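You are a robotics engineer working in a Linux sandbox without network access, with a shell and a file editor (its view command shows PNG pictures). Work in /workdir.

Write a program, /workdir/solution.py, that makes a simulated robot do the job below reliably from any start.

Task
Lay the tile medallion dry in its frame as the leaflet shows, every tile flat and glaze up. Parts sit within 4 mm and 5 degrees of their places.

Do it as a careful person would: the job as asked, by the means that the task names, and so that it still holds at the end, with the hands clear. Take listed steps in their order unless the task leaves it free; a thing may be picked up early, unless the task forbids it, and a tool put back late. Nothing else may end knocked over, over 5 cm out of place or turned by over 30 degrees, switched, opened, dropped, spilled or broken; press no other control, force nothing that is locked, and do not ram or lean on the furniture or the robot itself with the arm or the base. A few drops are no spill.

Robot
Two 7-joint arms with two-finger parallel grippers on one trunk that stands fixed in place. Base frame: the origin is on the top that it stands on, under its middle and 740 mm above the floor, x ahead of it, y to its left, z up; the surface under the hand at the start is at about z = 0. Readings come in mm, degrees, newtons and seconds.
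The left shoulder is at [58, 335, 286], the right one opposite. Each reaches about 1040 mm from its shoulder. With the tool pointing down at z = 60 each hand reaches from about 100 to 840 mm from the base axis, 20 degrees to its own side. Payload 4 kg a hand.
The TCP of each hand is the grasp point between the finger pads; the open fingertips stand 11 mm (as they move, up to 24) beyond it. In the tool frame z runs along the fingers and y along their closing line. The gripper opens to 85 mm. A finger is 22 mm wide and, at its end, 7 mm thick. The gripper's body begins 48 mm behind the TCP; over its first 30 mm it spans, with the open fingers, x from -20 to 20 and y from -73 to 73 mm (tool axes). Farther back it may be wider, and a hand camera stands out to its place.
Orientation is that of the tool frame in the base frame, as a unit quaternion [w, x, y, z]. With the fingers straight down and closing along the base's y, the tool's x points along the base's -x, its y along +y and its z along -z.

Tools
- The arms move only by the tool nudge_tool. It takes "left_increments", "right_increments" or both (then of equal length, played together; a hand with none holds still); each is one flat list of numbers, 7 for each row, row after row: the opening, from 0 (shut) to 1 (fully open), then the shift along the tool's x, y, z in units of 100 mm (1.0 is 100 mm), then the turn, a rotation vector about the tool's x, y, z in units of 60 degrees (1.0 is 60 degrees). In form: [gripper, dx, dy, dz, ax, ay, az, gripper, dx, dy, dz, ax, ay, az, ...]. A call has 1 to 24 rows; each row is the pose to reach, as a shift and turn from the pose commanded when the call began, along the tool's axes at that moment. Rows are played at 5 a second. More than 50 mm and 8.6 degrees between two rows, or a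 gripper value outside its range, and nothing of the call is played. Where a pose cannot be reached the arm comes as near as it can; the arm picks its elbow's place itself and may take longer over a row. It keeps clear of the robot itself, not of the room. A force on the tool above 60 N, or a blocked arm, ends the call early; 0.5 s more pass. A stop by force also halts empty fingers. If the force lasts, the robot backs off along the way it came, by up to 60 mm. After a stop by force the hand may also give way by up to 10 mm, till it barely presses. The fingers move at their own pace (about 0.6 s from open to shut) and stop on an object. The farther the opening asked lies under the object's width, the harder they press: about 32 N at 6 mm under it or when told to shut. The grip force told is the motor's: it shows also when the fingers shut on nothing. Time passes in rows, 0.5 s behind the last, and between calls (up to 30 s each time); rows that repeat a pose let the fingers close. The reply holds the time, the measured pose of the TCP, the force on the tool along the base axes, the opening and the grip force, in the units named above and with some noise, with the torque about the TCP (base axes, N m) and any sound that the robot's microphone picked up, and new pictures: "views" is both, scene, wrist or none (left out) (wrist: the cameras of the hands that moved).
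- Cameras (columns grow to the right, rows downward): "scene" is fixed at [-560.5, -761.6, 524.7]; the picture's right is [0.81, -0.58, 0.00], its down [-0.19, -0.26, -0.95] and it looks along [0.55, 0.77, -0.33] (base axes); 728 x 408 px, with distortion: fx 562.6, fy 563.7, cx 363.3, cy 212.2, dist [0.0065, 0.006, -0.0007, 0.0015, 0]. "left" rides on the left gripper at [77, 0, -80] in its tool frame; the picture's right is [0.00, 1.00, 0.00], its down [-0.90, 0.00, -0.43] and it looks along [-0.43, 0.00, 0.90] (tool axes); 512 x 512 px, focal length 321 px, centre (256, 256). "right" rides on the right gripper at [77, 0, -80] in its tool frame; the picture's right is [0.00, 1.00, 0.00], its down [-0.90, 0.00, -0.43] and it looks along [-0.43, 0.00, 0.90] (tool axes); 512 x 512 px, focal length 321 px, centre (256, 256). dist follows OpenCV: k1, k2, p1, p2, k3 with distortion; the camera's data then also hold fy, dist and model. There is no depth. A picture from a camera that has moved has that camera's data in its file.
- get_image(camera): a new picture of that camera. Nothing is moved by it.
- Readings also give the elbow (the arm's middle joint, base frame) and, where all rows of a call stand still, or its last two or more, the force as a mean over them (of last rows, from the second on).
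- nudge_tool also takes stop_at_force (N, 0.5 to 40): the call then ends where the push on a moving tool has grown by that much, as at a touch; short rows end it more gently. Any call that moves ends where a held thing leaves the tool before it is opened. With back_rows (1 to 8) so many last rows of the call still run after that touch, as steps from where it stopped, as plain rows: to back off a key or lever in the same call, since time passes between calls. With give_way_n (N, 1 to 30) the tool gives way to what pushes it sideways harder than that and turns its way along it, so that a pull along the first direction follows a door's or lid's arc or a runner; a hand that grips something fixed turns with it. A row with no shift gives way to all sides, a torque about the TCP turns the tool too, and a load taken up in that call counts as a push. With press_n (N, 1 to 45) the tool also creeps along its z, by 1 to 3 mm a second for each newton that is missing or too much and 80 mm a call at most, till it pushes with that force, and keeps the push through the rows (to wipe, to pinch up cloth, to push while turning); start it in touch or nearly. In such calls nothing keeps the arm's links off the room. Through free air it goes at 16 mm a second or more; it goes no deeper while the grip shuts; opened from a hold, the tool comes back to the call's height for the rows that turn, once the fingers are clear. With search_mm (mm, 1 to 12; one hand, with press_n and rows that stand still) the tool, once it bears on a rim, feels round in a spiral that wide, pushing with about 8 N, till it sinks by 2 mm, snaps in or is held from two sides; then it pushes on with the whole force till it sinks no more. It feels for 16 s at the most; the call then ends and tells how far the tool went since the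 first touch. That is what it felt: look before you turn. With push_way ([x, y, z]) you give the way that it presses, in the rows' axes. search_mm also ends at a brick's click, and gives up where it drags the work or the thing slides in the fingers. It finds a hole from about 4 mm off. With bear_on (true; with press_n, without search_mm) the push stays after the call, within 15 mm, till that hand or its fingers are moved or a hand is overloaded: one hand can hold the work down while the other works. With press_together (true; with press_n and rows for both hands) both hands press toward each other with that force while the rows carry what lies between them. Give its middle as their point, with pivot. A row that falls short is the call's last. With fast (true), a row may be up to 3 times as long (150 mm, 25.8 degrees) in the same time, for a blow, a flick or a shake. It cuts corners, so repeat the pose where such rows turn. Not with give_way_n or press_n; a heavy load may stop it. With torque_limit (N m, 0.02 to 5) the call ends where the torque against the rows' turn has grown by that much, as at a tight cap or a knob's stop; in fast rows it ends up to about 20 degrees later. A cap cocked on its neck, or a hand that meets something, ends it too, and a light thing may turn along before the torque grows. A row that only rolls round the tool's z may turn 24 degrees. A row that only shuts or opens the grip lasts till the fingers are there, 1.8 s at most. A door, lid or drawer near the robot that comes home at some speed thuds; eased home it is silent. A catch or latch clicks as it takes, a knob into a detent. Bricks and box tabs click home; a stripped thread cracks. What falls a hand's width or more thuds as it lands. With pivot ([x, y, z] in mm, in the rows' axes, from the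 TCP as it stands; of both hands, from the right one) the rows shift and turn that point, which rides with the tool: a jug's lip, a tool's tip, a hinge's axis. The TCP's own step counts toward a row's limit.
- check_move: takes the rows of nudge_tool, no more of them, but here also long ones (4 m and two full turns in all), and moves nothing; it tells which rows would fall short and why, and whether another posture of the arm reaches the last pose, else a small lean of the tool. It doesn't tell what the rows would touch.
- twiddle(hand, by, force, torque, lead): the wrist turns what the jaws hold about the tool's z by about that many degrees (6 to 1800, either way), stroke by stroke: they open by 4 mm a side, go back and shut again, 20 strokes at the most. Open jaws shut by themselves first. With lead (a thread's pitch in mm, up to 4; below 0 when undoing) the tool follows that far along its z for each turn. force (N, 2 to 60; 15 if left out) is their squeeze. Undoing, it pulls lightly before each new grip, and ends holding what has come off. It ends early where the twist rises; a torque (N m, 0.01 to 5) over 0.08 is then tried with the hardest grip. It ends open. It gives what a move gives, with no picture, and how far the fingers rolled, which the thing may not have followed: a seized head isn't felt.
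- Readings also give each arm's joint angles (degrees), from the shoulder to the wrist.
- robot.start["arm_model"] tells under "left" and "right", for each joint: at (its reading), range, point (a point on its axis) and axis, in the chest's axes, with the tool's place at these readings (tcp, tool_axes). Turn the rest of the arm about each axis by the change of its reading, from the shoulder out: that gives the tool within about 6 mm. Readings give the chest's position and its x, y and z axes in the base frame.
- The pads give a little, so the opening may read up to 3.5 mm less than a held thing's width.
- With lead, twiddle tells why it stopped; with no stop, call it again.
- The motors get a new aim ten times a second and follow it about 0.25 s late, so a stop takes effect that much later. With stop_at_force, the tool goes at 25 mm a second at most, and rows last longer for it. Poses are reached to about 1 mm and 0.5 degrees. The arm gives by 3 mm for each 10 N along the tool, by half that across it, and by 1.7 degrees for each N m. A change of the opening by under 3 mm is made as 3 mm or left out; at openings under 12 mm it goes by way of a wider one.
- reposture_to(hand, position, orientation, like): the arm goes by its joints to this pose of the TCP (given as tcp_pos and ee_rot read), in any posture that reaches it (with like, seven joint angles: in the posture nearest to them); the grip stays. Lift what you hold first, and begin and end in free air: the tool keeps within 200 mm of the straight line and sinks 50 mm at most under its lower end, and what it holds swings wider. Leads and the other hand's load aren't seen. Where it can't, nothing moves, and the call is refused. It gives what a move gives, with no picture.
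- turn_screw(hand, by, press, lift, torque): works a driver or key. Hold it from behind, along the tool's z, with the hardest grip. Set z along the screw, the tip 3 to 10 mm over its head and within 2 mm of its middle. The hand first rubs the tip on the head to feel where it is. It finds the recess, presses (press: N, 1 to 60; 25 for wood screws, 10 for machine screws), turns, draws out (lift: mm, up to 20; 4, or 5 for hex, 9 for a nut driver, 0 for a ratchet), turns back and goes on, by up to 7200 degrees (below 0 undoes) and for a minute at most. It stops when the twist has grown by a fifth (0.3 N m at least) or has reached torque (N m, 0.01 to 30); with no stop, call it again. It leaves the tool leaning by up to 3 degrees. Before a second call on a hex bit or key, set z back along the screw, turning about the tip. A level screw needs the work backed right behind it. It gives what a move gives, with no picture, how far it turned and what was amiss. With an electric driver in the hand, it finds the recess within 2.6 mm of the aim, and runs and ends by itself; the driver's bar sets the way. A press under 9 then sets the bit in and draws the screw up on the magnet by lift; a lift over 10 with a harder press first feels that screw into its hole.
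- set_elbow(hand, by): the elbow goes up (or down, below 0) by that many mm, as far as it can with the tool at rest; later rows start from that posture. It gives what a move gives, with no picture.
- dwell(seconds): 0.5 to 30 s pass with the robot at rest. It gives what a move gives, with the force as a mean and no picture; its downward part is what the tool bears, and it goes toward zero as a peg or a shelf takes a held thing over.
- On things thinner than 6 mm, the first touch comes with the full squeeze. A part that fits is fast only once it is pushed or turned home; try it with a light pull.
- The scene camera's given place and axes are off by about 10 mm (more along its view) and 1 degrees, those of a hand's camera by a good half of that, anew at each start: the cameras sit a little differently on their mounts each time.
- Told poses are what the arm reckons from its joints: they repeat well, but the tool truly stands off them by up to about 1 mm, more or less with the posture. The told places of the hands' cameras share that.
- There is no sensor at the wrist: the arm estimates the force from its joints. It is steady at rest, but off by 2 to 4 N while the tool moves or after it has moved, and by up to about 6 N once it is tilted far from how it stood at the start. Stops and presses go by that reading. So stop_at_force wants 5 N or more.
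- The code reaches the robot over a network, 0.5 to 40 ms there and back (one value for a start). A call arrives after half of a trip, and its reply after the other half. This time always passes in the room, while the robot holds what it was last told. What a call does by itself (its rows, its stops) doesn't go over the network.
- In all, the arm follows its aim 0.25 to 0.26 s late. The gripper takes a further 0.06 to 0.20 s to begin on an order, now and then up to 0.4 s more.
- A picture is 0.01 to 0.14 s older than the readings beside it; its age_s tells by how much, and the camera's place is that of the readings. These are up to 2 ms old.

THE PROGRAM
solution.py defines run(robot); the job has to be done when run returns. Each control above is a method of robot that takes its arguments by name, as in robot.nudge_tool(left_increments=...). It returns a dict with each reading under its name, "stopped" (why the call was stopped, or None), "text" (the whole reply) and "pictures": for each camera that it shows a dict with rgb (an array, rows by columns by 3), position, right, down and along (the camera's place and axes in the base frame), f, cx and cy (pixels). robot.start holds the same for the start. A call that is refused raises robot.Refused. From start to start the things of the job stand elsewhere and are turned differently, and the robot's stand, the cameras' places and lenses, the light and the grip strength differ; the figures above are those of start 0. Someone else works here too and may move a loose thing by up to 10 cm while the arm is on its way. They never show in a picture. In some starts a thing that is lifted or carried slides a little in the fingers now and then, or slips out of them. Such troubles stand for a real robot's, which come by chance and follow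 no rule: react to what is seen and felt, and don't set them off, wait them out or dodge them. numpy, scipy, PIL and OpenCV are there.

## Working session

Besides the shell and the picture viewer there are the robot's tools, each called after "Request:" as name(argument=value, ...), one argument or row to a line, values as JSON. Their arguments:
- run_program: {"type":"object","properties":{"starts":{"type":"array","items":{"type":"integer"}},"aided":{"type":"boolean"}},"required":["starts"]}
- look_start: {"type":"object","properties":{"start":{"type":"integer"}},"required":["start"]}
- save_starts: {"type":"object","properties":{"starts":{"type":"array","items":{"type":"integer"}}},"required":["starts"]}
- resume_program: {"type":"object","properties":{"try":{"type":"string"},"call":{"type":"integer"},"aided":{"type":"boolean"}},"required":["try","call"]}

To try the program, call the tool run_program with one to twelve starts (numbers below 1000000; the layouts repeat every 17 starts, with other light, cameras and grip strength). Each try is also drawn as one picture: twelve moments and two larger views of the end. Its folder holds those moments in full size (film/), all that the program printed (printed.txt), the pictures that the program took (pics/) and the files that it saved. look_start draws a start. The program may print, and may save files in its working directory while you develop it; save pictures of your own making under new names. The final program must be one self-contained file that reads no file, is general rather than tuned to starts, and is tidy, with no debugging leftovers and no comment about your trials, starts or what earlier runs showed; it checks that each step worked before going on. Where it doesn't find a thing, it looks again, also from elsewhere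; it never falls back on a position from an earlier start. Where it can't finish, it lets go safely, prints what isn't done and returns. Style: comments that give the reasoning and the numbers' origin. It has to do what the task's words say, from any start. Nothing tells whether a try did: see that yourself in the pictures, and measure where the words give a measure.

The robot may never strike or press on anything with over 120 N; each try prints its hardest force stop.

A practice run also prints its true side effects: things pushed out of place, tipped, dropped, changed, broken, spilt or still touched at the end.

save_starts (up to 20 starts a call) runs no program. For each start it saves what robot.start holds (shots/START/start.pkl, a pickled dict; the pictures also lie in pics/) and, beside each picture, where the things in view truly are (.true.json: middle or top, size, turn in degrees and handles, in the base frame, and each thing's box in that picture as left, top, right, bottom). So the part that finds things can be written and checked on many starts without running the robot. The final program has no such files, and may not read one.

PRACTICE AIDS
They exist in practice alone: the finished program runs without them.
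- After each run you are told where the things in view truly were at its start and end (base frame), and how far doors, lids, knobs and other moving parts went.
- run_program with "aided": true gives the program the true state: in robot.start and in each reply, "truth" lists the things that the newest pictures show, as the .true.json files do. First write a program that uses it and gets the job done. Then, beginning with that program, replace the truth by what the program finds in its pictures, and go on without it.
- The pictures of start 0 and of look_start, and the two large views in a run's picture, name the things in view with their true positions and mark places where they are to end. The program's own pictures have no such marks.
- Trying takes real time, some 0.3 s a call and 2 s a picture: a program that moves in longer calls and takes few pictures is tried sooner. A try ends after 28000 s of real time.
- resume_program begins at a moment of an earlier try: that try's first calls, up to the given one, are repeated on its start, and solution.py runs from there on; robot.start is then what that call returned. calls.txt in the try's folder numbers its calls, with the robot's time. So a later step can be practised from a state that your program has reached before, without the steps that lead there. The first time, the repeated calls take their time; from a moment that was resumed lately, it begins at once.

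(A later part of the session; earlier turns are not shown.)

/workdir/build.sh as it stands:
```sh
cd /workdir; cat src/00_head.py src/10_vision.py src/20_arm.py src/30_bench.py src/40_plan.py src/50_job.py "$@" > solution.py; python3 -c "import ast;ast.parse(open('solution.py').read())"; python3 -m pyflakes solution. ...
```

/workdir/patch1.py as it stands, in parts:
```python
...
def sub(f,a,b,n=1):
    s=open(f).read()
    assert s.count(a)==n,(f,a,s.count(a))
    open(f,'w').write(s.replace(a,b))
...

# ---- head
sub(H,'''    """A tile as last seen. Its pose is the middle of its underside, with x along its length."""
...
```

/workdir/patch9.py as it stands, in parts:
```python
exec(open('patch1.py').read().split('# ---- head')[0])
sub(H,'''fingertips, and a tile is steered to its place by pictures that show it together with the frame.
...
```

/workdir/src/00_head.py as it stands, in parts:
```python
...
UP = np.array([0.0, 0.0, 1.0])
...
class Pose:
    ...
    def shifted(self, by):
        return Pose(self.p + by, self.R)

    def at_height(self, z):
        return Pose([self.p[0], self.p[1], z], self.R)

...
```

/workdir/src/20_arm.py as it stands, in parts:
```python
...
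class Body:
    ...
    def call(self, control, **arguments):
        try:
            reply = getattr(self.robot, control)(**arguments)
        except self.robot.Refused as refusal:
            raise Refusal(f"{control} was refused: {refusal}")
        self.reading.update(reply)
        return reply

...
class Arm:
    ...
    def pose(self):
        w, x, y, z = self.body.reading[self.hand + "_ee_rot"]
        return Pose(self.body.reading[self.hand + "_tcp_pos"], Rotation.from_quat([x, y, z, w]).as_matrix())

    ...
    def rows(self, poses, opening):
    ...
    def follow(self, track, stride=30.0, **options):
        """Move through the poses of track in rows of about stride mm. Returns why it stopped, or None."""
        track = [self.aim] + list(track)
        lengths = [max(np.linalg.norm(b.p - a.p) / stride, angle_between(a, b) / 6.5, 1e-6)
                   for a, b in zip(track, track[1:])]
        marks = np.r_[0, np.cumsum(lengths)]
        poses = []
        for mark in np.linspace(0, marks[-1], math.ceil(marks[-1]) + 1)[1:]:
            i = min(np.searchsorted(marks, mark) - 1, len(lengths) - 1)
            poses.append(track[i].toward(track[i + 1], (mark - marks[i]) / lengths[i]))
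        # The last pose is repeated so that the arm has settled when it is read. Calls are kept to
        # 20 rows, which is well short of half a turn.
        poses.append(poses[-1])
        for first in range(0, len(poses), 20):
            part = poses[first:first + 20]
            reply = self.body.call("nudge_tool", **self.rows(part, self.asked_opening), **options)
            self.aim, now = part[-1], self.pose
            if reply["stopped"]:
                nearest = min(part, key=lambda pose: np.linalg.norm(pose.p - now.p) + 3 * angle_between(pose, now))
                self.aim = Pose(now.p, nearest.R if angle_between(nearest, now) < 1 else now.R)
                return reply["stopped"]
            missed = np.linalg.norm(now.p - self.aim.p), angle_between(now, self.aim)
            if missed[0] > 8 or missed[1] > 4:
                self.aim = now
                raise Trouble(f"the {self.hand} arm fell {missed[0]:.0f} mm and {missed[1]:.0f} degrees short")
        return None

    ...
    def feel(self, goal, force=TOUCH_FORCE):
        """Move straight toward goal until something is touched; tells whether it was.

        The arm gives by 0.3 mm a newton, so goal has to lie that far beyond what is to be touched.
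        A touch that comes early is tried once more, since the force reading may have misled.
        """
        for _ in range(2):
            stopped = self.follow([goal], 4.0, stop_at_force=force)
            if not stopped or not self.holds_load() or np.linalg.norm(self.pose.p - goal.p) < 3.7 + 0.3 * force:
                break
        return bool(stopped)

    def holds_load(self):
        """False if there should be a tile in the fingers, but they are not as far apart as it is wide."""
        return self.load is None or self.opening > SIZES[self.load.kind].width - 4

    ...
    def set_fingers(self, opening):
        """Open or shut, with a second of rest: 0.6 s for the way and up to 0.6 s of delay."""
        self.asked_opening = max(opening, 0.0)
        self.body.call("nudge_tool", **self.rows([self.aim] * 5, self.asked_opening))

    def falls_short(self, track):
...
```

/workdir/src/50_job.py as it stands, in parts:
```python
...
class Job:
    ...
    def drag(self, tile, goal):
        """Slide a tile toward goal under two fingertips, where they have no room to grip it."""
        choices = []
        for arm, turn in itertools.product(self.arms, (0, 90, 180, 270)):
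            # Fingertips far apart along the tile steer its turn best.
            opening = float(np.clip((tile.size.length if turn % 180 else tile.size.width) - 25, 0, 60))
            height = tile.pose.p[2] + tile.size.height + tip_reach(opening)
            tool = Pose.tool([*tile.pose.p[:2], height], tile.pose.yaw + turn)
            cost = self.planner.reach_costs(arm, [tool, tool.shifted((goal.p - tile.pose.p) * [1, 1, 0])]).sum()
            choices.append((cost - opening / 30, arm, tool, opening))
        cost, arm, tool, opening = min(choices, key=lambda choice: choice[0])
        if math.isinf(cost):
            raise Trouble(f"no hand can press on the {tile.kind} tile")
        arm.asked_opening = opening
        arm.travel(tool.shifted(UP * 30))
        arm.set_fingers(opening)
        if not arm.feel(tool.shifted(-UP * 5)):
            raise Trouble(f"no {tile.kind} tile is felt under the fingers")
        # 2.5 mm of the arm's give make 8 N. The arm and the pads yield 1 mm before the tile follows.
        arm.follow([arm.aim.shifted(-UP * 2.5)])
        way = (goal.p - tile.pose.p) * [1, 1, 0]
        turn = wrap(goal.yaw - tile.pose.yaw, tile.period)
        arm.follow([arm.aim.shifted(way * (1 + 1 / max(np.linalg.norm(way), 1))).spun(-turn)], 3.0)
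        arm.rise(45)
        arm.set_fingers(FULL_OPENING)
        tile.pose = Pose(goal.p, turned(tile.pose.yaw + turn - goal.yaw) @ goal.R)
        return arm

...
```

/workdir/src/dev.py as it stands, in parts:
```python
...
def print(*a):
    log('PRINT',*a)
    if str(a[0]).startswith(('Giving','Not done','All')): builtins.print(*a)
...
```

```bash
cd /workdir && sed -n 1,30p runs/022_start2001/out.txt | sed 's/  */ /g' | cut -c1-220; echo ...; sed -n 106,118p runs/022_start2001/out.txt | sed 's/  */ /g' | cut -c1-220; sed -n 74,86p runs/022_start2001/calls.txt
```

```text
[29 64s v8] reply: left hand out of reach, approached as far as the arm can row 1
[29 64s v8] set_elbow [2.3, 34.2, -35.8, 81.2, 20.4, 71.1, 85.2] [19.3, 29.9, -6.5, 81.8, 3.5, 68.5, 98.9]
[39 75s v11] reply: left hand out of reach, approached as far as the arm can row 1
[39 75s v11] set_elbow [52.0, 33.5, 42.2, 83.0, -22.8, 72.1, -82.3] [37.7, 30.0, 17.6, 82.2, -9.1, 69.1, -93.8]
[63 100s v19] survey frame [ 561.4 90.3 -179.9] leaflet [ 597.5 -156.7 92. ] [array([ 1.1, 5.9, 17. , -0. , 0.4, 0.6]), array([-1.5, -1.6, 8.5, 0.1, 0.7, 0.6])] [('s', 1.13), ('p', 1.01), ('p', 1.01), ('p', 1.01), ('c', 
[63 100s v19] ===== upper green tile
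[67 111s v20] reply: right hand would fall short row 9, 10, 11 (row 9: the arm would meet the robot's body; short by 38.0 mm and 3.0 degrees; another posture of the arm reaches the last pose)
[67 111s v20] OBJECTED right [190.1 314.8 66.8] [569.8 40.3 38.8] 14
[68 111s v20] reply: right hand would fall short row 9, 10 (row 9: the arm would meet the robot's body; short by 38.0 mm and 3.0 degrees; another posture of the arm reaches the last pose)
[68 111s v20] OBJECTED right [190.1 314.8 66.8] [190.1 314.8 26.7] 2
[69 111s v20] reply: right hand would fall short row 9, 10, 11 (row 9: the arm would meet the robot's body; short by 37.0 mm and 3.0 degrees; another posture of the arm reaches the last pose)
[69 111s v20] OBJECTED right [188.3 311.6 66.8] [566.1 40.3 38.8] 14
[70 111s v20] reply: right hand would fall short row 9, 10 (row 9: the arm would meet the robot's body; short by 37.0 mm and 3.0 degrees; no clear posture reaches the last pose from here; it does wit
[70 111s v20] OBJECTED right [188.3 311.6 66.8] [188.3 311.6 26.7] 2
[71 111s v20] reply: right hand would fall short row 9, 10, 11 (row 9: the arm would meet the robot's body; short by 38.0 mm and 3.0 degrees; another posture of the arm reaches the last pose)
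[71 111s v20] OBJECTED right [190.1 314.8 66.8] [569.8 40.3 38.8] 14
[72 111s v20] reply: right hand would fall short row 9, 10 (row 9: the arm would meet the robot's body; short by 38.0 mm and 3.0 degrees; another posture of the arm reaches the last pose)
[72 111s v20] OBJECTED right [190.1 314.8 66.8] [190.1 314.8 26.7] 2
[73 111s v20] pick right cost 4.9 [ 173.3 286. -0.1 -120.2 0. -0. ] grip -3.0 [-24. -12.] relay [ 190. 240. -120.] 
[79 122s v21] feel True left [0.2 0.1 3.5] tip 0.0 load None
[82 126s v21] stopped: stopped in row 5 (right hand): the held thing left the tool; the commanded pose is now the measured one
[82 126s v21] PRINT Setback: the fingers shut to 41 mm on the green tile.
[83 128s v21] TRACE right 6 want [175.4 287.7 84. ] [-144.5 -12. -0. ] off [ 1.5 -0.4 8.6] F [0.7, -0.1, 0.2] J [70.9, 63.4, -15.0, 42.9, 5.6, 83.4, -44.6] open 40.8 | clock: 128.0 / left_tcp_pos: [290.0, 523.1, 420.2] /
[83 128s v21] PRINT While freeing the right hand: the right arm fell 9 mm and 0 degrees short.
[83 128s v21] ===== upper green tile
[87 140s v21] TRACE left 18 want [754.5 321.1 106.5] [120. 24. 0.] off [ 0.2 2.9 -2. ] F [0.9, 0.8, -1.9] J [-12.7, 57.4, -8.4, 56.8, -17.6, 58.2, 76.7] open 85.1 | clock: 140.5 / left_tcp_pos: [754.7, 324.0, 104.5] / le
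[90 142s v22] pick left cost 4.3 [791.1 258.8 -0.2 95. -0. 0. ] grip 3.0 [12. 24.] relay [730. 270. 90.] 
[96 149s v23] TRACE left 8 want [790.4 261.1 16.1] [107. 24. -0.] off [0.5 0.1 2.8] F [-2.9, -0.4, 3.3] J [-7.2, 73.2, -10.5, 37.6, -14.7, 64.9, 83.5] open 70.7 | clock: 148.9 / left_tcp_pos: [790.9, 261.2, 18.9] / left_
[96 149s v23] feel False left [0.5 0.1 2.8] tip -0.2 load None
[104 161s v23] feel True left [ 0.2 -0.1 9.9] tip 5.3 load 2.9
...
[287 404s v55] PRINT Setback: the left arm was stopped (stopped in row 4 (left hand): the held thing left the tool; the commanded pose is now the measured one).
[289 406s v55] ===== right cream tile
[293 409s v56] pick left cost 8.7 [ 941. 187.7 0.1 -139.8 0. 0. ] grip -9.0 [-24. 45.] relay [ 730. 270. -120.] 
[299 416s v57] TRACE left 8 want [945.9 195.5 14.2] [-163.8 45. -0. ] off [0.4 0.1 3.4] F [2.4, 1.8, 2.8] J [23.0, 80.8, 28.7, 34.1, 1.4, 30.4, -44.1] open 79.2 | clock: 416.1 / left_tcp_pos: [946.3, 195.6, 17.6] / left_
[299 416s v57] feel False left [0.4 0.1 3.4] tip 0.4 load None
[301 419s v57] TRACE left 5 want [945.9 195.5 24.7] [-163.8 45. -0. ] off [ 0.6 -0.4 2.2] F [3.2, -0.1, 1.5] J [23.1, 80.0, 28.6, 34.2, 1.4, 31.1, -43.7] open 55.2 | clock: 419.4 / left_tcp_pos: [946.5, 195.1, 26.9] / le
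[307 429s v57] reply: left hand out of reach, approached as far as the arm can row 1
[307 429s v57] set_elbow [45.0, 69.7, 50.1, 68.7, -1.8, 45.9, -83.1] [29.6, 62.4, 14.0, 67.1, 41.4, 53.8, -109.6]
[309 433s v57] TRACE left 3 want [734.6 277.9 19.8] [-120. 45. 0.] off [0.7 0.2 7.2] F [-4.5, 0.1, 11.9] J [30.2, 66.7, 15.2, 66.2, 41.3, 51.8, -112.2] open 54.4 | clock: 433.4 / left_tcp_pos: [735.3, 278.1, 27.0] / left
[309 433s v57] feel False left [0.7 0.2 7.2] tip 4.9 load 0.1
[310 436s v57] TRACE left 5 want [734.6 277.9 19.8] [-120. 45. 0.] off [0.5 0.1 7.3] F [0.0, -0.4, 1.5] J [30.3, 66.7, 15.3, 66.3, 41.2, 51.8, -112.2] open 61.1 | clock: 435.5 / left_tcp_pos: [735.1, 278.0, 27.1] / left_
[311 437s v57] put down [ 730.7 270.4 -119.6]
[315 443s v57] TRACE left 16 want [543.9 98. 167.2] [154.5 -0. 0. ] off [ 2. -2.1 -0.2] F [0.2, 1.9, 0.4] J [5.9, 43.9, -37.3, 77.1, 26.8, 68.5, -20.3] open 85.1 | clock: 443.2 / left_tcp_pos: [545.9, 95.9, 167.0] / left
74 116.7 s nudge_tool
75 118.3 s nudge_tool
76 118.3 s get_image
77 118.4 s check_move
78 119.3 s nudge_tool
79 121.5 s nudge_tool
80 122.7 s nudge_tool
81 123.6 s nudge_tool
82 126.3 s nudge_tool
83 128.0 s nudge_tool
84 134.6 s nudge_tool
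85 136.2 s nudge_tool
86 136.2 s check_move
```

```bash
cd /workdir && cat > solution.py <<'EOF'
def run(robot):
    s=robot.start
    print({k:(v if not isinstance(v,dict) else '...') for k,v in s.items() if k!='text' and not k.startswith('right')})
    print(s.get('text'))
EOF
```

```text
(no output)
```

Request:
resume_program(
  try="022_start2001",
  call=309,
)

```text
start 2001: the program ran to its end; ended at 433 s after 0 calls; force stops 0; side effects: medallion tile3 is still touched; picture: runs/023_start2001/film.png
truly, at the start (base frame, mm): blue star tile middle [399.0, -13.0, 5.0], turned -96.0 degrees; green wall tile middle [790.0, 258.0, 5.0], turned 95.0 degrees; brown pencil tile middle [533.0, -80.0, 10.0], turned -33.0 degrees; cream wall tile middle [366.0, 210.0, 5.0], turned 134.0 degrees; brown pencil tile middle [779.0, 34.0, 10.0], turned 35.0 degrees; green wall tile middle [172.0, 286.0, 5.0], turned 60.0 degrees; brown pencil tile middle [293.0, 51.0, 10.0], turned -48.0 degrees; cream wall tile middle [942.0, 189.0, 5.0], turned -141.0 degrees; brown pencil tile middle [164.0, 52.0, 10.0], turned -67.0 degrees; leaflet middle [595.0, -250.0, 133.0], turned -178.0 degrees
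truly, at the end (base frame, mm): blue star tile middle [559.0, 90.0, 17.0], turned -179.0 degrees; green wall tile middle [536.0, 38.0, 17.0], turned 180.0 degrees; brown pencil tile middle [533.0, -80.0, 10.0], turned -33.0 degrees; cream wall tile middle [611.0, 65.0, 17.0], turned -89.0 degrees; brown pencil tile middle [779.0, 34.0, 10.0], turned 35.0 degrees; green wall tile middle [586.0, 141.0, 17.0], turned 180.0 degrees; brown pencil tile middle [293.0, 51.0, 10.0], turned -48.0 degrees; cream wall tile middle [735.0, 268.0, 5.0], turned -101.0 degrees; brown pencil tile middle [164.0, 52.0, 10.0], turned -67.0 degrees
{'stopped': None, 'clock': 433.4, 'left_tcp_pos': [735.3, 277.8, 27.1], 'left_ee_rot': [-0.197, 0.798, 0.463, 0.332], 'left_force': [-4.5, 0.1, 11.9], 'left_moment': [-0.16, 0.43, 0.27], 'left_opening': 54.4, 'left_grasp_force': 26.4, 'left_joint angles': [30.2, 66.7, 15.2, 66.2, 41.3, 51.8, -112.2], 'left_elbow': [397.1, 140.1, 450.9], "left joints allow a turn about the tool's z of": [300.0, -120.0], 'chest position': [0.0, -0.1, 286.0], 'chest axes': [[1.0, 0.0, 0.0002], [0.0, 1.0, 0.0001], [-0.0002, -0.0001, 1.0]], 'pictures': '...', 'arm_model': '...'}
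clock: 433.4
left_tcp_pos: [735.3, 277.8, 27.1]
left_ee_rot: [-0.197, 0.798, 0.463, 0.332]
left_force: [-4.5, 0.1, 11.9]
left_moment: [-0.16, 0.43, 0.27]
left_opening: 54.4
left_grasp_force: 26.4
left_joint angles: [30.2, 66.7, 15.2, 66.2, 41.3, 51.8, -112.2]
left_elbow: [397.1, 140.1, 450.9]
right_tcp_pos: [289.6, -523.4, 420.8]
right_ee_rot: [-0.001, 0.939, -0.344, 0.0]
right_force: [-0.4, 1.0, -0.2]
right_moment: [-0.13, -0.04, -0.06]
right_opening: 56.3
right_grasp_force: 0.1
right_joint angles: [-1.4, -3.5, 36.4, 88.4, 2.0, 94.3, -2.3]
right_elbow: [38.1, -336.0, 706.2]
left joints allow a turn about the tool's z of: [300.0, -120.0]
chest position: [0.0, -0.1, 286.0]
chest axes: [[1.0, 0.0, 0.0002], [0.0, 1.0, 0.0001], [-0.0002, -0.0001, 1.0]]
```

```bash
cd /workdir && cat > solution.py <<'EOF'
import numpy as np
from scipy.spatial.transform import Rotation
def run(robot):
    s=robot.start
    w,x,y,z=s['left_ee_rot']; R=Rotation.from_quat([x,y,z,w]).as_matrix()
    def go(g,dz,n=3,**k):
        d=R.T@[0,0,dz/100]
        r=robot.nudge_tool(left_increments=[g,*map(float,d),0,0,0]*n,**k)
        print(g,dz,r['stopped'],r['left_tcp_pos'],r['left_force'],r['left_opening'])
    g=41/85
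    go(g,0); go(g,2); go(g,2); go(g,2); go(g,2); go(g,2); go(g,-10); go(61/85,0,5); go(61/85,0,5); go(61/85,10)
EOF
```

```text
(no output)
```

Request:
resume_program(
  try="022_start2001",
  call=309,
)

```text
start 2001: the program ran to its end; ended at 446 s after 10 calls; force stops 0; side effects: none; picture: runs/024_start2001/film.png
truly, at the start (base frame, mm): blue star tile middle [399.0, -13.0, 5.0], turned -96.0 degrees; green wall tile middle [790.0, 258.0, 5.0], turned 95.0 degrees; brown pencil tile middle [533.0, -80.0, 10.0], turned -33.0 degrees; cream wall tile middle [366.0, 210.0, 5.0], turned 134.0 degrees; brown pencil tile middle [779.0, 34.0, 10.0], turned 35.0 degrees; green wall tile middle [172.0, 286.0, 5.0], turned 60.0 degrees; brown pencil tile middle [293.0, 51.0, 10.0], turned -48.0 degrees; cream wall tile middle [942.0, 189.0, 5.0], turned -141.0 degrees; brown pencil tile middle [164.0, 52.0, 10.0], turned -67.0 degrees; leaflet middle [595.0, -250.0, 133.0], turned -178.0 degrees
truly, at the end (base frame, mm): blue star tile middle [559.0, 90.0, 17.0], turned -179.0 degrees; green wall tile middle [536.0, 38.0, 17.0], turned 180.0 degrees; brown pencil tile middle [533.0, -80.0, 10.0], turned -33.0 degrees; cream wall tile middle [611.0, 65.0, 17.0], turned -89.0 degrees; brown pencil tile middle [779.0, 34.0, 10.0], turned 35.0 degrees; green wall tile middle [586.0, 141.0, 17.0], turned 180.0 degrees; brown pencil tile middle [293.0, 51.0, 10.0], turned -48.0 degrees; cream wall tile middle [735.0, 268.0, 5.0], turned -101.0 degrees; brown pencil tile middle [164.0, 52.0, 10.0], turned -67.0 degrees
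0.4823529411764706 0 None [735.4, 277.8, 27.1] [-4.1, 0.0, 11.8] 54.4
0.4823529411764706 2 None [735.5, 277.8, 27.2] [-1.5, -0.4, 8.7] 54.4
0.4823529411764706 2 None [735.5, 277.8, 27.2] [0.7, 0.4, 5.5] 54.4
0.4823529411764706 2 None [735.0, 277.9, 27.2] [1.3, -0.8, 3.9] 54.4
0.4823529411764706 2 None [734.4, 278.1, 27.4] [0.4, -0.2, 0.2] 54.4
0.4823529411764706 2 None [734.8, 278.1, 29.5] [0.2, -0.2, -0.8] 54.4
0.4823529411764706 -10 None [735.4, 277.8, 27.1] [-4.0, -0.7, 9.6] 54.1
0.7176470588235294 0 None [735.3, 277.8, 27.1] [0.0, -0.7, -0.9] 61.1
0.7176470588235294 0 None [735.3, 277.8, 27.1] [-0.1, -0.8, -0.9] 61.1
0.7176470588235294 10 None [734.4, 277.6, 29.7] [0.5, 1.7, -1.3] 61.1
```

```bash
cd /workdir && cp -r src old/src_final_a && cat > patch10.py <<'EOF'
exec(open('patch1.py').read().split('# ---- head')[0])
sub(A,'''            part = poses[first:first + 20]
            reply = self.body.call("nudge_tool", **self.rows(part, self.asked_opening), **options)
            self.aim, now = part[-1], self.pose
''','''            part = poses[first:first + 20]
            # The axes along which rows count are known to half a degree, which is 1 mm in 100.
            allowed = 8 + np.linalg.norm(part[-1].p - track[0].p) / 100
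            reply = self.body.call("nudge_tool", **self.rows(part, self.asked_opening), **options)
            self.aim, now = part[-1], self.pose
''')
sub(A,'''            if missed[0] > 8 or missed[1] > 4:
''','''            if "stop_at_force" not in options and (missed[0] > allowed or missed[1] > 4):
''')
sub(A,'''        The arm gives by 0.3 mm a newton, so goal has to lie that far beyond what is to be touched.
        A touch that comes early is tried once more, since the force reading may have misled.
''','''        The arm gives by 0.3 mm a newton, so goal has to lie that far beyond what is to be touched.
        Stretched out it gives twice as much, and then it is only held back without being stopped.
        A touch that comes early is tried once more, since the force reading may have misled.
''')
sub(A,'''            if not stopped or not self.holds_load() or np.linalg.norm(self.pose.p - goal.p) < 3.7 + 0.3 * force:
                break
        return bool(stopped)
''','''            short = np.linalg.norm(self.pose.p - goal.p)
            if not stopped or not self.holds_load() or short < 3.7 + 0.3 * force:
                break
        return bool(stopped) or short > 3.5
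''')
sub(A,'''        self.body.call("nudge_tool", **self.rows([self.aim] * 5, self.asked_opening))
''','''        if self.body.call("nudge_tool", **self.rows([self.aim] * 5, self.asked_opening))["stopped"]:
            self.aim = self.pose
''')
sub(J,'''        arm.follow([arm.aim.shifted(-UP * 2.5)])
''','''        arm.follow([arm.aim.at_height(arm.pose.p[2] - 2.5)])
''')
EOF
python3 patch10.py && sh build.sh && cat t_plan.py | head -60
```

```text
2115 solution.py
exec(open('lib.py').read()+open('src/20_arm.py').read()+open('src/30_bench.py').read()+open('src/40_plan.py').read())
def qR(q): return Rotation.from_quat([q[1],q[2],q[3],q[0]]).as_matrix()
class R: pass
maps=[]
for f in sorted(glob.glob('runs/00[67]_*/log.pkl')):
    st=int(f.split('start')[1].split('/')[0]); t0=time.time()
    if len(sys.argv)>1 and str(st) not in sys.argv: continue
    T=json.load(open(f'shots/{st%17}/pics/000_scene.true.json'))['things']
    r=R(); r.start=pickle.load(open(f'shots/{st%17}/start.pkl','rb')); body=Body(r)
    cams={};V={'left':[],'right':[]}
    for tag,h,last,r in pickle.load(open(f,'rb')):
        p=r['pictures'][h]
        if h not in cams: cams[h]=Camera(p,Pose(last[h+'_tcp_pos'],qR(last[h+'_ee_rot'])))
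        V[h].append(View(cams[h],p,85))
    for h in V: cams[h].balance(V[h])
    A=V['left']+V['right']
    for v in A: v.refresh()
    fr=find_frame(A)
    Lf=[t for t in T if t['name']=='leaflet'][0]
    fr=[fr.spun(90*k) for k in range(4) if abs(wrap(fr.yaw+90*k-Lf['yaw']))<45][0]
    body.table=Table(A); body.leaflet=find_leaflet(body.table,fr)
    maps.append(cv2.resize((body.table.bare*150+body.table.top*100).astype(np.uint8),None,fx=.7,fy=.7)[...,None].repeat(3,2))
    b=Bench(body,fr); b.take_stock(A); pl=Planner(body,b)
    err=[min(np.linalg.norm(d.pose.p[:2]-t['centre'][:2]) for t in T if d.kind in t['name']) for d in b.loose]
    s=f'{st} n{len(b.loose)} err{max(err):.0f} min{min(d.score for d in b.loose):.2f} t{time.time()-t0:.0f} |'; t0=time.time()
    for slot in SLOTS:
        tiles=[t for t in b.loose if t.kind==slot.kind]
        for k in range(3):
            p=pl.plan(slot,tiles)
            if p is None: s+=f' NONE{[t.pose.p[:2].round() for t in tiles]}'; break
            g=p.grip.taking
            s+=f' {p.arm.hand[0]}{p.cost:.1f}'
            if not p.final or p.cost>1.5: s+=f"({'' if p.final else 'R'}{slot.kind[0]}{p.pose.p[0]:.0f},{p.pose.p[1]:.0f} a{g.p[0]:.0f} p{g.tool_angles[1]:.0f} s{g.tool_angles[0]:.0f})"
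            p.tile.pose=p.goal; tiles=[p.tile]
            if p.final: b.loose.remove(p.tile); b.laid[slot]=p.tile; break
    print(s,f't{time.time()-t0:.0f}',flush=True)
sheet(maps,7,'v/a.png')
```

```bash
cd /workdir && cat src/40_plan.py
```

```text
# ---------------------------------------------------------------------------------------------
# Choosing a tile, a hand and a grip
# ---------------------------------------------------------------------------------------------

class Grip:
    """A way to take a tile by its long sides, as tool poses in the tile's axes.

    along is the place on its length and foot the height of the fingertips' lowest corner over its
    underside. pitch leans the hand along the tile, which gains reach. skew turns the jaws off the
    tile's direction, so that it swings into line as they shut. They come down wider by slack.
    """

    def __init__(self, size, along, foot, pitch=0.0, skew=0.0, slack=14.0, cost=0.0):
        sine, cosine = math.sin(math.radians(pitch)), math.cos(math.radians(pitch))
        # A steeply leaning pad touches the tile round its lowest corner only.
        lead = -11 * cosine * np.sign(pitch) * ramp(abs(pitch), 10, 35)
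        tips = Pose.tool([lead, 0, foot + 11 * abs(sine)], 0, pitch)
        tool = tips.varied([0, 0, -tip_reach(size.width), 0, 0, 0])
        self.taking, self.holding = Pose.level(along, 0, 0, skew) * tool, Pose.level(along, 0, 0, 0) * tool
        askew = math.radians(abs(skew))
        span = (size.width + (14 + 1.2 * size.height) * math.sin(askew)) / math.cos(askew)
        self.opening = min(span + slack, FULL_OPENING)
        self.skew = skew
        self.cost = cost + (skew / 20) ** 2


def laying_grips(size):
    """Grips that can go into the frame, where the fingers must stay over the wall tiles' tops.

    A wall tile is held by its upper 5 mm, and a pencil tile by the 9 mm that will stand out. Both
    ends of that show in the hand's camera if it is held 8 mm off its middle; from more than 40 mm
    off, the hand would not feel the far end stay on a rail.
    """
    foot, middle, spare = (11.0, 8.0, 32.0) if size == SIZES["pencil"] else (5.0, 0.0, size.length / 2 - 18)
    return [Grip(size, middle + share * spare, foot, pitch, cost=(share * spare / 40) ** 2 + (pitch / 9) ** 2)
            for share, pitch in itertools.product((0, 0.3, -0.3, 0.6, -0.6, 1, -1), (0, 5, -5, 10, -10))]


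def fetching_grips(tile):
    """Deep grips, for bringing a tile out from where it is hard to get at, and shallow ones for tight spots."""
    size = tile.size
    # A rolled pencil tile is to be handed over, so most of it should stand out, away from the camera.
    best = -32.0 if tile.roll else 0.0
    places = np.linspace(-1, 1, 5) * (size.length / 2 - 18)
    grips = [Grip(size, along, 2.0, pitch, skew, cost=((along - best) / 40) ** 2 + (pitch / 35) ** 2)
             for along, pitch, skew in itertools.product(places, (0, 12, -12, 24, -24, 35, 45, 54),
                                                         (0, 12, -12, 24, -24, 34, -34))]
    grips += [Grip(size, along, foot, slack=slack, cost=((along - best) / 40) ** 2 + 0.5 + 3 / slack)
              for along, foot, slack in itertools.product(places, (2.0, 0.55 * size.height), (14.0, 5.0))]
    if tile.vague:  # wide jaws forgive a wrong place
        for grip in grips:
            grip.cost += 2
        grips += [Grip(size, along, 2.0, slack=26.0, cost=(along / 40) ** 2) for along in places]
    return grips


# Take tile, which lies at pose, and put it at goal: in the frame if final, else on the table.
Plan = namedtuple("Plan", "cost arm tile pose grip goal final")
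# The tool poses of the two hands as one takes a rolled pencil tile over, and the taker's grip.
Meeting = namedtuple("Meeting", "giving taking holding")

# What it costs to put a tile down on the way, in the units of Arm.strain.
RELAY_COST = 3.0
# How far a hand stands back before and after a handover.
STANDOFF = (0.0, 0.0, -70.0, 0.0, 0.0, 0.0)


class Planner:
    def __init__(self, body, bench):
        self.body, self.bench = body, bench
        self.arms = list(body.arms.values())

    @staticmethod
    def reach_costs(arm, tools, load=None):
        above = [tool.shifted(UP * PASSING_HEIGHT) for tool in tools]
        return arm.strain(tools, load=load) + 0.3 * arm.strain(above, load=load)

    def pick_costs(self, arm, tile, grips, pose=None):
        """For each grip the cost of taking a tile with it, and the tile's pose that it goes with."""
        poses = [(pose or tile.pose).spun(turn) for turn in range(0, 360, tile.period)]
        costs = np.array([self.reach_costs(arm, [pose * grip.taking for grip in grips]) for pose in poses])
        for i, j in zip(*np.nonzero(np.isfinite(costs))):
            tool, grip = poses[i] * grips[j].taking, grips[j]
            points = tool(np.vstack([finger_points(grip.opening), finger_points(tile.size.width)]))
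            if grip.skew:
                points = np.vstack([points, (tool * grip.holding.inverse())(tile.footprint(0, 12) + UP * 5)])
            room = min(self.bench.gap(points, but=tile).min(), self.body.clearance(points).min())
            costs[i, j] += grip.cost + 1.5 * ramp(room, 6, 0.5) if room > 0.5 and points[:, 2].min() > 0.5 else math.inf
        return costs.min(0) + 5 * max(0.0, 0.9 - tile.score), [poses[i] for i in costs.argmin(0)]

    def laying_costs(self, arm, slot, grips):
        poses = [self.bench.place(slot).spun(turn) for turn in (0, 180)]
        costs = np.array([self.reach_costs(arm, [pose * grip.holding for grip in grips]) for pose in poses])
        return costs.min(0), [poses[i] for i in costs.argmin(0)]

    def free_places(self, tile):
        """Level poses at which a tile would lie on the table with room for the fingers round it."""
        spots = work_area(30.0).points(0).reshape(-1, 3)
        spots = spots[self.body.table.holds(spots) & (self.bench.gap(spots + UP * 5, but=tile) > 30)]
        poses = [Pose.level(x, y, 0, yaw) for x, y, _ in spots for yaw in range(0, 180, 30)]
        if not poses:
            return []
        points = place_all(poses, tile.footprint(0, 25) + UP * 5)
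        free = ((self.bench.gap(points, but=tile).min(1) > 28) & (self.body.clearance(points).min(1) > 50)
                & self.body.table.holds(place_all(poses, tile.footprint(50, 300))).all(1))
        return [pose.spun(turn) for pose in itertools.compress(poses, free) for turn in (0, 180)]

    def place_to_spare(self, arm):
        """The nearest free place to which an arm can bring the tile that it holds."""
        held = arm.load.moved(arm.aim)
        places = self.free_places(held)
        tools = [place * arm.load.pose.inverse() for place in places]
        costs = (self.reach_costs(arm, tools) if places else np.zeros(0)) + [
            np.linalg.norm(place.p - held.pose.p) / 200 + angle_between(place, held.pose) / 90 for place in places]
        for i in np.argsort(costs)[:20]:
            if np.isfinite(costs[i]) and arm.route(arm.aim, tools[i].shifted(UP * PASSING_HEIGHT), arm.load):
                return places[i]
        raise Trouble("there is no free place within reach")

    def direct_plans(self, slot, tiles):
        """Plans to take a tile straight into the frame.

        A pencil tile's ends hardly show in the fingers, so it has to be gripped exactly: off the bare table.
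        """
        grips = laying_grips(SIZES[slot.kind])
        tiles = [tile for tile in tiles if tile.kind == slot.kind and not tile.roll and not tile.vague
                 and (tile.kind != "pencil" or tile.pose.p[2] < 1)]
        for arm in self.arms:
            laying, goals = self.laying_costs(arm, slot, grips)
            for tile in tiles:
                picking, poses = self.pick_costs(arm, tile, grips)
                for cost, pose, grip, goal in zip(picking + laying, poses, grips, goals):
                    yield Plan(cost + np.linalg.norm(goal.p - pose.p) / 1500, arm, tile, pose, grip, goal, True)

    def relay_plans(self, tile):
        """Plans to put a tile down where one of the hands can take it on into the frame."""
        places = self.free_places(tile)
        if not places:
            return
        slot = next(slot for slot in SLOTS if slot.kind == tile.kind and slot not in self.bench.laid)
        laying = laying_grips(SIZES[tile.kind])
        onward = np.full(len(places) // 2, math.inf)
        for arm in self.arms:
            best = np.min(self.laying_costs(arm, slot, laying)[0] + [grip.cost for grip in laying])
            costs = self.reach_costs(arm, [place * laying[0].holding for place in places])
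            onward = np.minimum(onward, best + 2 * costs.reshape(-1, 2).min(1))
        onward = np.repeat(onward, 2) + [np.linalg.norm(place.p - tile.pose.p) / 600 for place in places]
        grips = fetching_grips(tile)
        for arm in self.arms:
            picking, poses = self.pick_costs(arm, tile, grips)
            for i in np.argsort(picking)[:3]:
                if np.isfinite(picking[i]):
                    turns = np.array([abs(wrap(place.yaw - poses[i].yaw)) / 400 for place in places])
                    costs = onward + turns + self.reach_costs(arm, [place * grips[i].holding for place in places])
                    for j in np.argsort(costs)[:8]:
                        yield Plan(RELAY_COST + picking[i] + costs[j], arm, tile, poses[i], grips[i], places[j], False)

    @staticmethod
    def carrying_route(plan):
        start = (plan.pose * plan.grip.taking).shifted(UP * max(PASSING_HEIGHT - plan.pose.p[2], 15))
        goal = plan.goal.at_height(PASSING_HEIGHT) * plan.grip.holding
        return plan.arm.route(start, goal, plan.tile.at(plan.grip.holding.inverse()))

    def first_passable(self, plans):
        plans = sorted((plan for plan in plans if np.isfinite(plan.cost)), key=lambda plan: plan.cost)
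        return next(filter(self.carrying_route, plans[:40]), None)

    def plan(self, slot, tiles):
        """The cheapest way to bring one of the tiles into a slot or nearer to it, or None."""
        best = self.first_passable(self.direct_plans(slot, tiles))
        if best is None or best.cost > RELAY_COST:
            relays = [plan for tile in tiles for plan in self.relay_plans(tile)]
            best = self.first_passable(relays + ([best] if best else []))
        return best

    def approved_plan(self, slot, tile):
        """The cheapest plan for a tile to which the robot's own check has no objection, or None."""
        for _ in range(8):
            plan = self.plan(slot, [tile])
            if plan is None:
                break
            arm, carrying = plan.arm, self.carrying_route(plan)
            taking, leaving = plan.pose * plan.grip.taking, plan.goal * plan.grip.holding
            if arm.can_visit(carrying[0], taking, *carrying[::12], leaving):
                return plan
            arm.shunned.append(leaving if arm.can_visit(carrying[0], taking) else taking)
        return None

    def way_out(self, tile):
        """The nearest place to which a tile can be slid so that the fingers have room beside it, or None."""
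        grips = laying_grips(tile.size)
        for distance, direction in itertools.product((15, 30, 50), range(0, 360, 30)):
            goal = self.bench.resting(tile, tile.pose.shifted(turned(direction) @ [distance, 0, 0]), -2.0)
            if (self.bench.slides(tile, goal) and self.body.table.holds(goal(tile.footprint(0, 300))).all()
                    and self.body.clearance(goal(tile.footprint(0, 25))).min() > 0
                    and any(self.pick_costs(arm, tile, grips, goal)[0].min() < 5 for arm in self.arms)):
                return goal
        return None

    def meeting(self, giver):
        """Where the other hand can take a rolled pencil tile by its two free faces, or None.

        What was the tile's y will then point up. The hands stand at right angles to each other,
        each leaning about 45 degrees to its own side.
        """
        taker, held = self.body.other(giver), giver.load.pose.inverse()
        size = SIZES["pencil"] if giver.load.roll == 90 else TOPPLED
        upright = Pose([0, -size.height / 2, size.width / 2], turned(0, 0, -90))
        # 80 mm between the two hands' fingers leave 40 mm between their knuckles.
        along = np.clip(held.p[0] - math.copysign(80, held.p[0]), -62, 62)
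        ahead = 180 if giver.outward > 0 else 0
        poses = [Pose([x, y, z], turned(ahead + yaw, 0, lean)) for x, y, z, yaw, lean in itertools.product(
            range(200, 700, 60), range(-240, 241, 60), (85, 140, 210), (0, 20, -20, 40, -40, 60, -60), (45, 35, 55))]
        P = np.array([pose.p for pose in poses])
        costs = self.reach_costs(giver, [pose * held for pose in poses], giver.load)
        # Should the tile slip, it had best not fall far, nor onto anything.
        costs += P[:, 2] / 70 + 0.7 * (self.bench.gap(P * [1, 1, 0]) < 40) + 9 * ~self.body.table.holds(P)
        choices = []
        for turn in (0, 180):
            holding = Pose.level(along, 0, 0, turn) * Grip(size, 0, 0.3 * size.height).holding
            apart = np.linalg.norm(held(HAND_BALLS[:, :3])[:, None] - (upright * holding)(HAND_BALLS[:, :3]), axis=-1)
            apart = np.min(apart - HAND_BALLS[:, 3] - HAND_BALLS[:, 3:])
            tools = [pose * upright * holding for pose in poses]
            total = costs + self.reach_costs(taker, tools) + 2 * ramp(apart, 35, 5)
            choices += [(total[i], Meeting(poses[i] * held, tools[i], holding)) for i in np.argsort(total)[:15]]
        for cost, meeting in sorted(choices, key=lambda choice: choice[0]):
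            if (np.isfinite(cost) and giver.route(giver.aim, meeting.giving.varied(STANDOFF), giver.load)
                    and taker.route(taker.rest, meeting.taking.varied(STANDOFF))):
                return meeting
        return None
```

Request:
run_program(
  starts=[2007,2008,2009,2010,2011,2012],
)

```text
start 2007: the program ran to its end; ended at 538 s after 412 calls; force stops 0; side effects: none; picture: runs/025_start2007/film.png
truly, at the start (base frame, mm): blue star tile middle [434.0, -145.0, 5.0], turned 39.0 degrees; green wall tile middle [289.0, 232.0, 5.0], turned 103.0 degrees; brown pencil tile middle [191.0, 480.0, 10.0], turned -175.0 degrees; cream wall tile middle [178.0, -178.0, 5.0], turned 162.0 degrees; brown pencil tile middle [90.0, 159.0, 10.0], turned 100.0 degrees; green wall tile middle [246.0, -277.0, 5.0], turned -4.0 degrees; brown pencil tile middle [264.0, -341.0, 10.0], turned 9.0 degrees; cream wall tile middle [444.0, 333.0, 5.0], turned 38.0 degrees; brown pencil tile middle [397.0, -464.0, 10.0], turned 48.0 degrees; leaflet middle [612.0, 18.0, 133.0], turned -85.0 degrees
truly, at the end (base frame, mm): blue star tile middle [310.0, 10.0, 17.0], turned 90.0 degrees; green wall tile middle [261.0, 34.0, 17.0], turned 90.0 degrees; brown pencil tile middle [302.0, -72.0, 22.0], turned -180.0 degrees; cream wall tile middle [335.0, 59.0, 17.0], turned 180.0 degrees; brown pencil tile middle [392.0, 2.0, 22.0], turned 90.0 degrees; green wall tile middle [360.0, -15.0, 17.0], turned -90.0 degrees; brown pencil tile middle [228.0, 17.0, 22.0], turned 90.0 degrees; cream wall tile middle [285.0, -40.0, 17.0], turned 0.0 degrees; brown pencil tile middle [317.0, 91.0, 22.0], turned -180.0 degrees
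All nine tiles lie in their places.

start 2008: the program ran to its end; ended at 523 s after 410 calls; force stops 0; side effects: none; picture: runs/025_start2008/film.png
truly, at the start (base frame, mm): blue star tile middle [306.0, -1.0, 5.0], turned 78.0 degrees; green wall tile middle [206.0, 387.0, 5.0], turned 135.0 degrees; brown pencil tile middle [449.0, 457.0, 10.0], turned -172.0 degrees; cream wall tile middle [474.0, 123.0, 5.0], turned 107.0 degrees; green wall tile middle [114.0, -104.0, 5.0], turned -148.0 degrees; brown pencil tile middle [451.0, -184.0, 10.0], turned 2.0 degrees; cream wall tile middle [455.0, 356.0, 5.0], turned 44.0 degrees; brown pencil tile middle [350.0, -274.0, 10.0], turned 135.0 degrees; leaflet middle [629.0, 210.0, 133.0], turned -91.0 degrees
truly, at the end (base frame, mm): blue star tile middle [311.0, 160.0, 17.0], turned 0.0 degrees; green wall tile middle [262.0, 186.0, 17.0], turned 90.0 degrees; brown pencil tile middle [317.0, 242.0, 22.0], turned 180.0 degrees; cream wall tile middle [285.0, 109.0, 17.0], turned 0.0 degrees; brown pencil tile middle [303.0, 77.0, 22.0], turned 180.0 degrees; green wall tile middle [360.0, 135.0, 17.0], turned -90.0 degrees; brown pencil tile middle [393.0, 152.0, 22.0], turned 90.0 degrees; cream wall tile middle [336.0, 209.0, 17.0], turned 0.0 degrees; brown pencil tile middle [228.0, 167.0, 22.0], turned -90.0 degrees
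All nine tiles lie in their places.

start 2009: the program ran to its end; ended at 549 s after 409 calls; force stops 0; side effects: none; picture: runs/025_start2009/film.png
truly, at the start (base frame, mm): blue star tile middle [499.0, -84.0, 5.0], turned -6.0 degrees; brown pencil tile middle [249.0, 412.0, 10.0], turned 93.0 degrees; cream wall tile middle [152.0, -19.0, 5.0], turned 179.0 degrees; brown pencil tile middle [381.0, 519.0, 10.0], turned 76.0 degrees; green wall tile middle [340.0, -121.0, 5.0], turned -33.0 degrees; brown pencil tile middle [152.0, -125.0, 10.0], turned -164.0 degrees; cream wall tile middle [154.0, 406.0, 5.0], turned 10.0 degrees; brown pencil tile middle [315.0, -286.0, 10.0], turned 14.0 degrees; leaflet middle [596.0, 258.0, 133.0], turned -95.0 degrees
truly, at the end (base frame, mm): blue star tile middle [311.0, 160.0, 17.0], turned 0.0 degrees; green wall tile middle [261.0, 184.0, 17.0], turned -90.0 degrees; brown pencil tile middle [318.0, 242.0, 22.0], turned 0.0 degrees; cream wall tile middle [335.0, 210.0, 17.0], turned -180.0 degrees; brown pencil tile middle [304.0, 77.0, 22.0], turned 0.0 degrees; green wall tile middle [360.0, 135.0, 17.0], turned -90.0 degrees; brown pencil tile middle [392.0, 153.0, 22.0], turned -90.0 degrees; cream wall tile middle [286.0, 110.0, 17.0], turned 180.0 degrees; brown pencil tile middle [229.0, 167.0, 22.0], turned 90.0 degrees
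All nine tiles lie in their places.

start 2010: the program ran to its end; ended at 638 s after 484 calls; force stops 0; side effects: none; picture: runs/025_start2010/film.png
truly, at the start (base frame, mm): blue star tile middle [335.0, -302.0, 5.0], turned 166.0 degrees; green wall tile middle [248.0, 134.0, 5.0], turned -84.0 degrees; brown pencil tile middle [42.0, 214.0, 10.0], turned -37.0 degrees; cream wall tile middle [157.0, -307.0, 5.0], turned -88.0 degrees; brown pencil tile middle [297.0, 346.0, 10.0], turned 174.0 degrees; green wall tile middle [429.0, -307.0, 5.0], turned 107.0 degrees; brown pencil tile middle [333.0, -445.0, 10.0], turned 153.0 degrees; cream wall tile middle [394.0, 133.0, 5.0], turned 8.0 degrees; brown pencil tile middle [269.0, -302.0, 10.0], turned 90.0 degrees; leaflet middle [567.0, -7.0, 133.0], turned -91.0 degrees
truly, at the end (base frame, mm): blue star tile middle [261.0, -91.0, 17.0], turned -90.0 degrees; green wall tile middle [212.0, -66.0, 17.0], turned -90.0 degrees; brown pencil tile middle [268.0, -8.0, 22.0], turned -180.0 degrees; cream wall tile middle [236.0, -141.0, 17.0], turned 0.0 degrees; brown pencil tile middle [253.0, -173.0, 22.0], turned 0.0 degrees; green wall tile middle [310.0, -116.0, 17.0], turned 90.0 degrees; brown pencil tile middle [179.0, -83.0, 22.0], turned -90.0 degrees; cream wall tile middle [286.0, -40.0, 17.0], turned 180.0 degrees; brown pencil tile middle [343.0, -98.0, 22.0], turned 90.0 degrees
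Setback: the left arm was stopped (stopped in row 9 (left hand): the held thing left the tool; the commanded pose is now the measured one).
All nine tiles lie in their places.

start 2011: the program ran to its end; ended at 520 s after 396 calls; force stops 0; side effects: none; picture: runs/025_start2011/film.png
truly, at the start (base frame, mm): blue star tile middle [61.0, 77.0, 5.0], turned -173.0 degrees; green wall tile middle [566.0, 252.0, 5.0], turned -15.0 degrees; brown pencil tile middle [712.0, 1.0, 10.0], turned -13.0 degrees; cream wall tile middle [279.0, 76.0, 5.0], turned -142.0 degrees; brown pencil tile middle [751.0, 124.0, 10.0], turned 119.0 degrees; green wall tile middle [318.0, -103.0, 5.0], turned -68.0 degrees; brown pencil tile middle [152.0, 229.0, 10.0], turned 108.0 degrees; cream wall tile middle [728.0, 305.0, 5.0], turned 85.0 degrees; brown pencil tile middle [300.0, -7.0, 10.0], turned 177.0 degrees; leaflet middle [514.0, -291.0, 133.0], turned -178.0 degrees
truly, at the end (base frame, mm): blue star tile middle [510.0, 40.0, 17.0], turned -180.0 degrees; green wall tile middle [535.0, 89.0, 17.0], turned 0.0 degrees; brown pencil tile middle [591.0, 33.0, 22.0], turned -90.0 degrees; cream wall tile middle [460.0, 64.0, 17.0], turned -90.0 degrees; brown pencil tile middle [518.0, 122.0, 22.0], turned -180.0 degrees; green wall tile middle [485.0, -10.0, 17.0], turned 0.0 degrees; brown pencil tile middle [429.0, 46.0, 22.0], turned 90.0 degrees; cream wall tile middle [560.0, 15.0, 17.0], turned 90.0 degrees; brown pencil tile middle [503.0, -42.0, 22.0], turned -179.0 degrees
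All nine tiles lie in their places.

start 2012: the program ran to its end; ended at 673 s after 511 calls; force stops 0; side effects: none; picture: runs/025_start2012/film.png
truly, at the start (base frame, mm): blue star tile middle [492.0, -77.0, 5.0], turned 31.0 degrees; green wall tile middle [256.0, 157.0, 5.0], turned -46.0 degrees; brown pencil tile middle [323.0, 408.0, 10.0], turned 176.0 degrees; cream wall tile middle [227.0, -263.0, 5.0], turned -152.0 degrees; brown pencil tile middle [438.0, 136.0, 10.0], turned -12.0 degrees; green wall tile middle [402.0, -385.0, 5.0], turned -82.0 degrees; brown pencil tile middle [230.0, -376.0, 10.0], turned 2.0 degrees; cream wall tile middle [532.0, 269.0, 5.0], turned -128.0 degrees; brown pencil tile middle [222.0, -439.0, 10.0], turned 179.0 degrees; leaflet middle [653.0, -79.0, 133.0], turned -93.0 degrees
truly, at the end (base frame, mm): blue star tile middle [310.0, -40.0, 17.0], turned -180.0 degrees; green wall tile middle [360.0, -65.0, 17.0], turned -90.0 degrees; brown pencil tile middle [318.0, 42.0, 22.0], turned 180.0 degrees; cream wall tile middle [335.0, 9.0, 17.0], turned -180.0 degrees; brown pencil tile middle [391.0, -48.0, 22.0], turned 90.0 degrees; green wall tile middle [261.0, -16.0, 17.0], turned 90.0 degrees; brown pencil tile middle [302.0, -122.0, 22.0], turned 0.0 degrees; cream wall tile middle [285.0, -89.0, 17.0], turned -180.0 degrees; brown pencil tile middle [228.0, -33.0, 22.0], turned -90.0 degrees
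Setback: the left arm was stopped (stopped in row 5 (left hand): the held thing left the tool; the commanded pose is now the measured one).
Setback: the pencil tile is no longer where it was seen.
Setback: the right arm was stopped (stopped in row 6 (right hand): the held thing left the tool; the commanded pose is now the measured one).
All nine tiles lie in their places.
```

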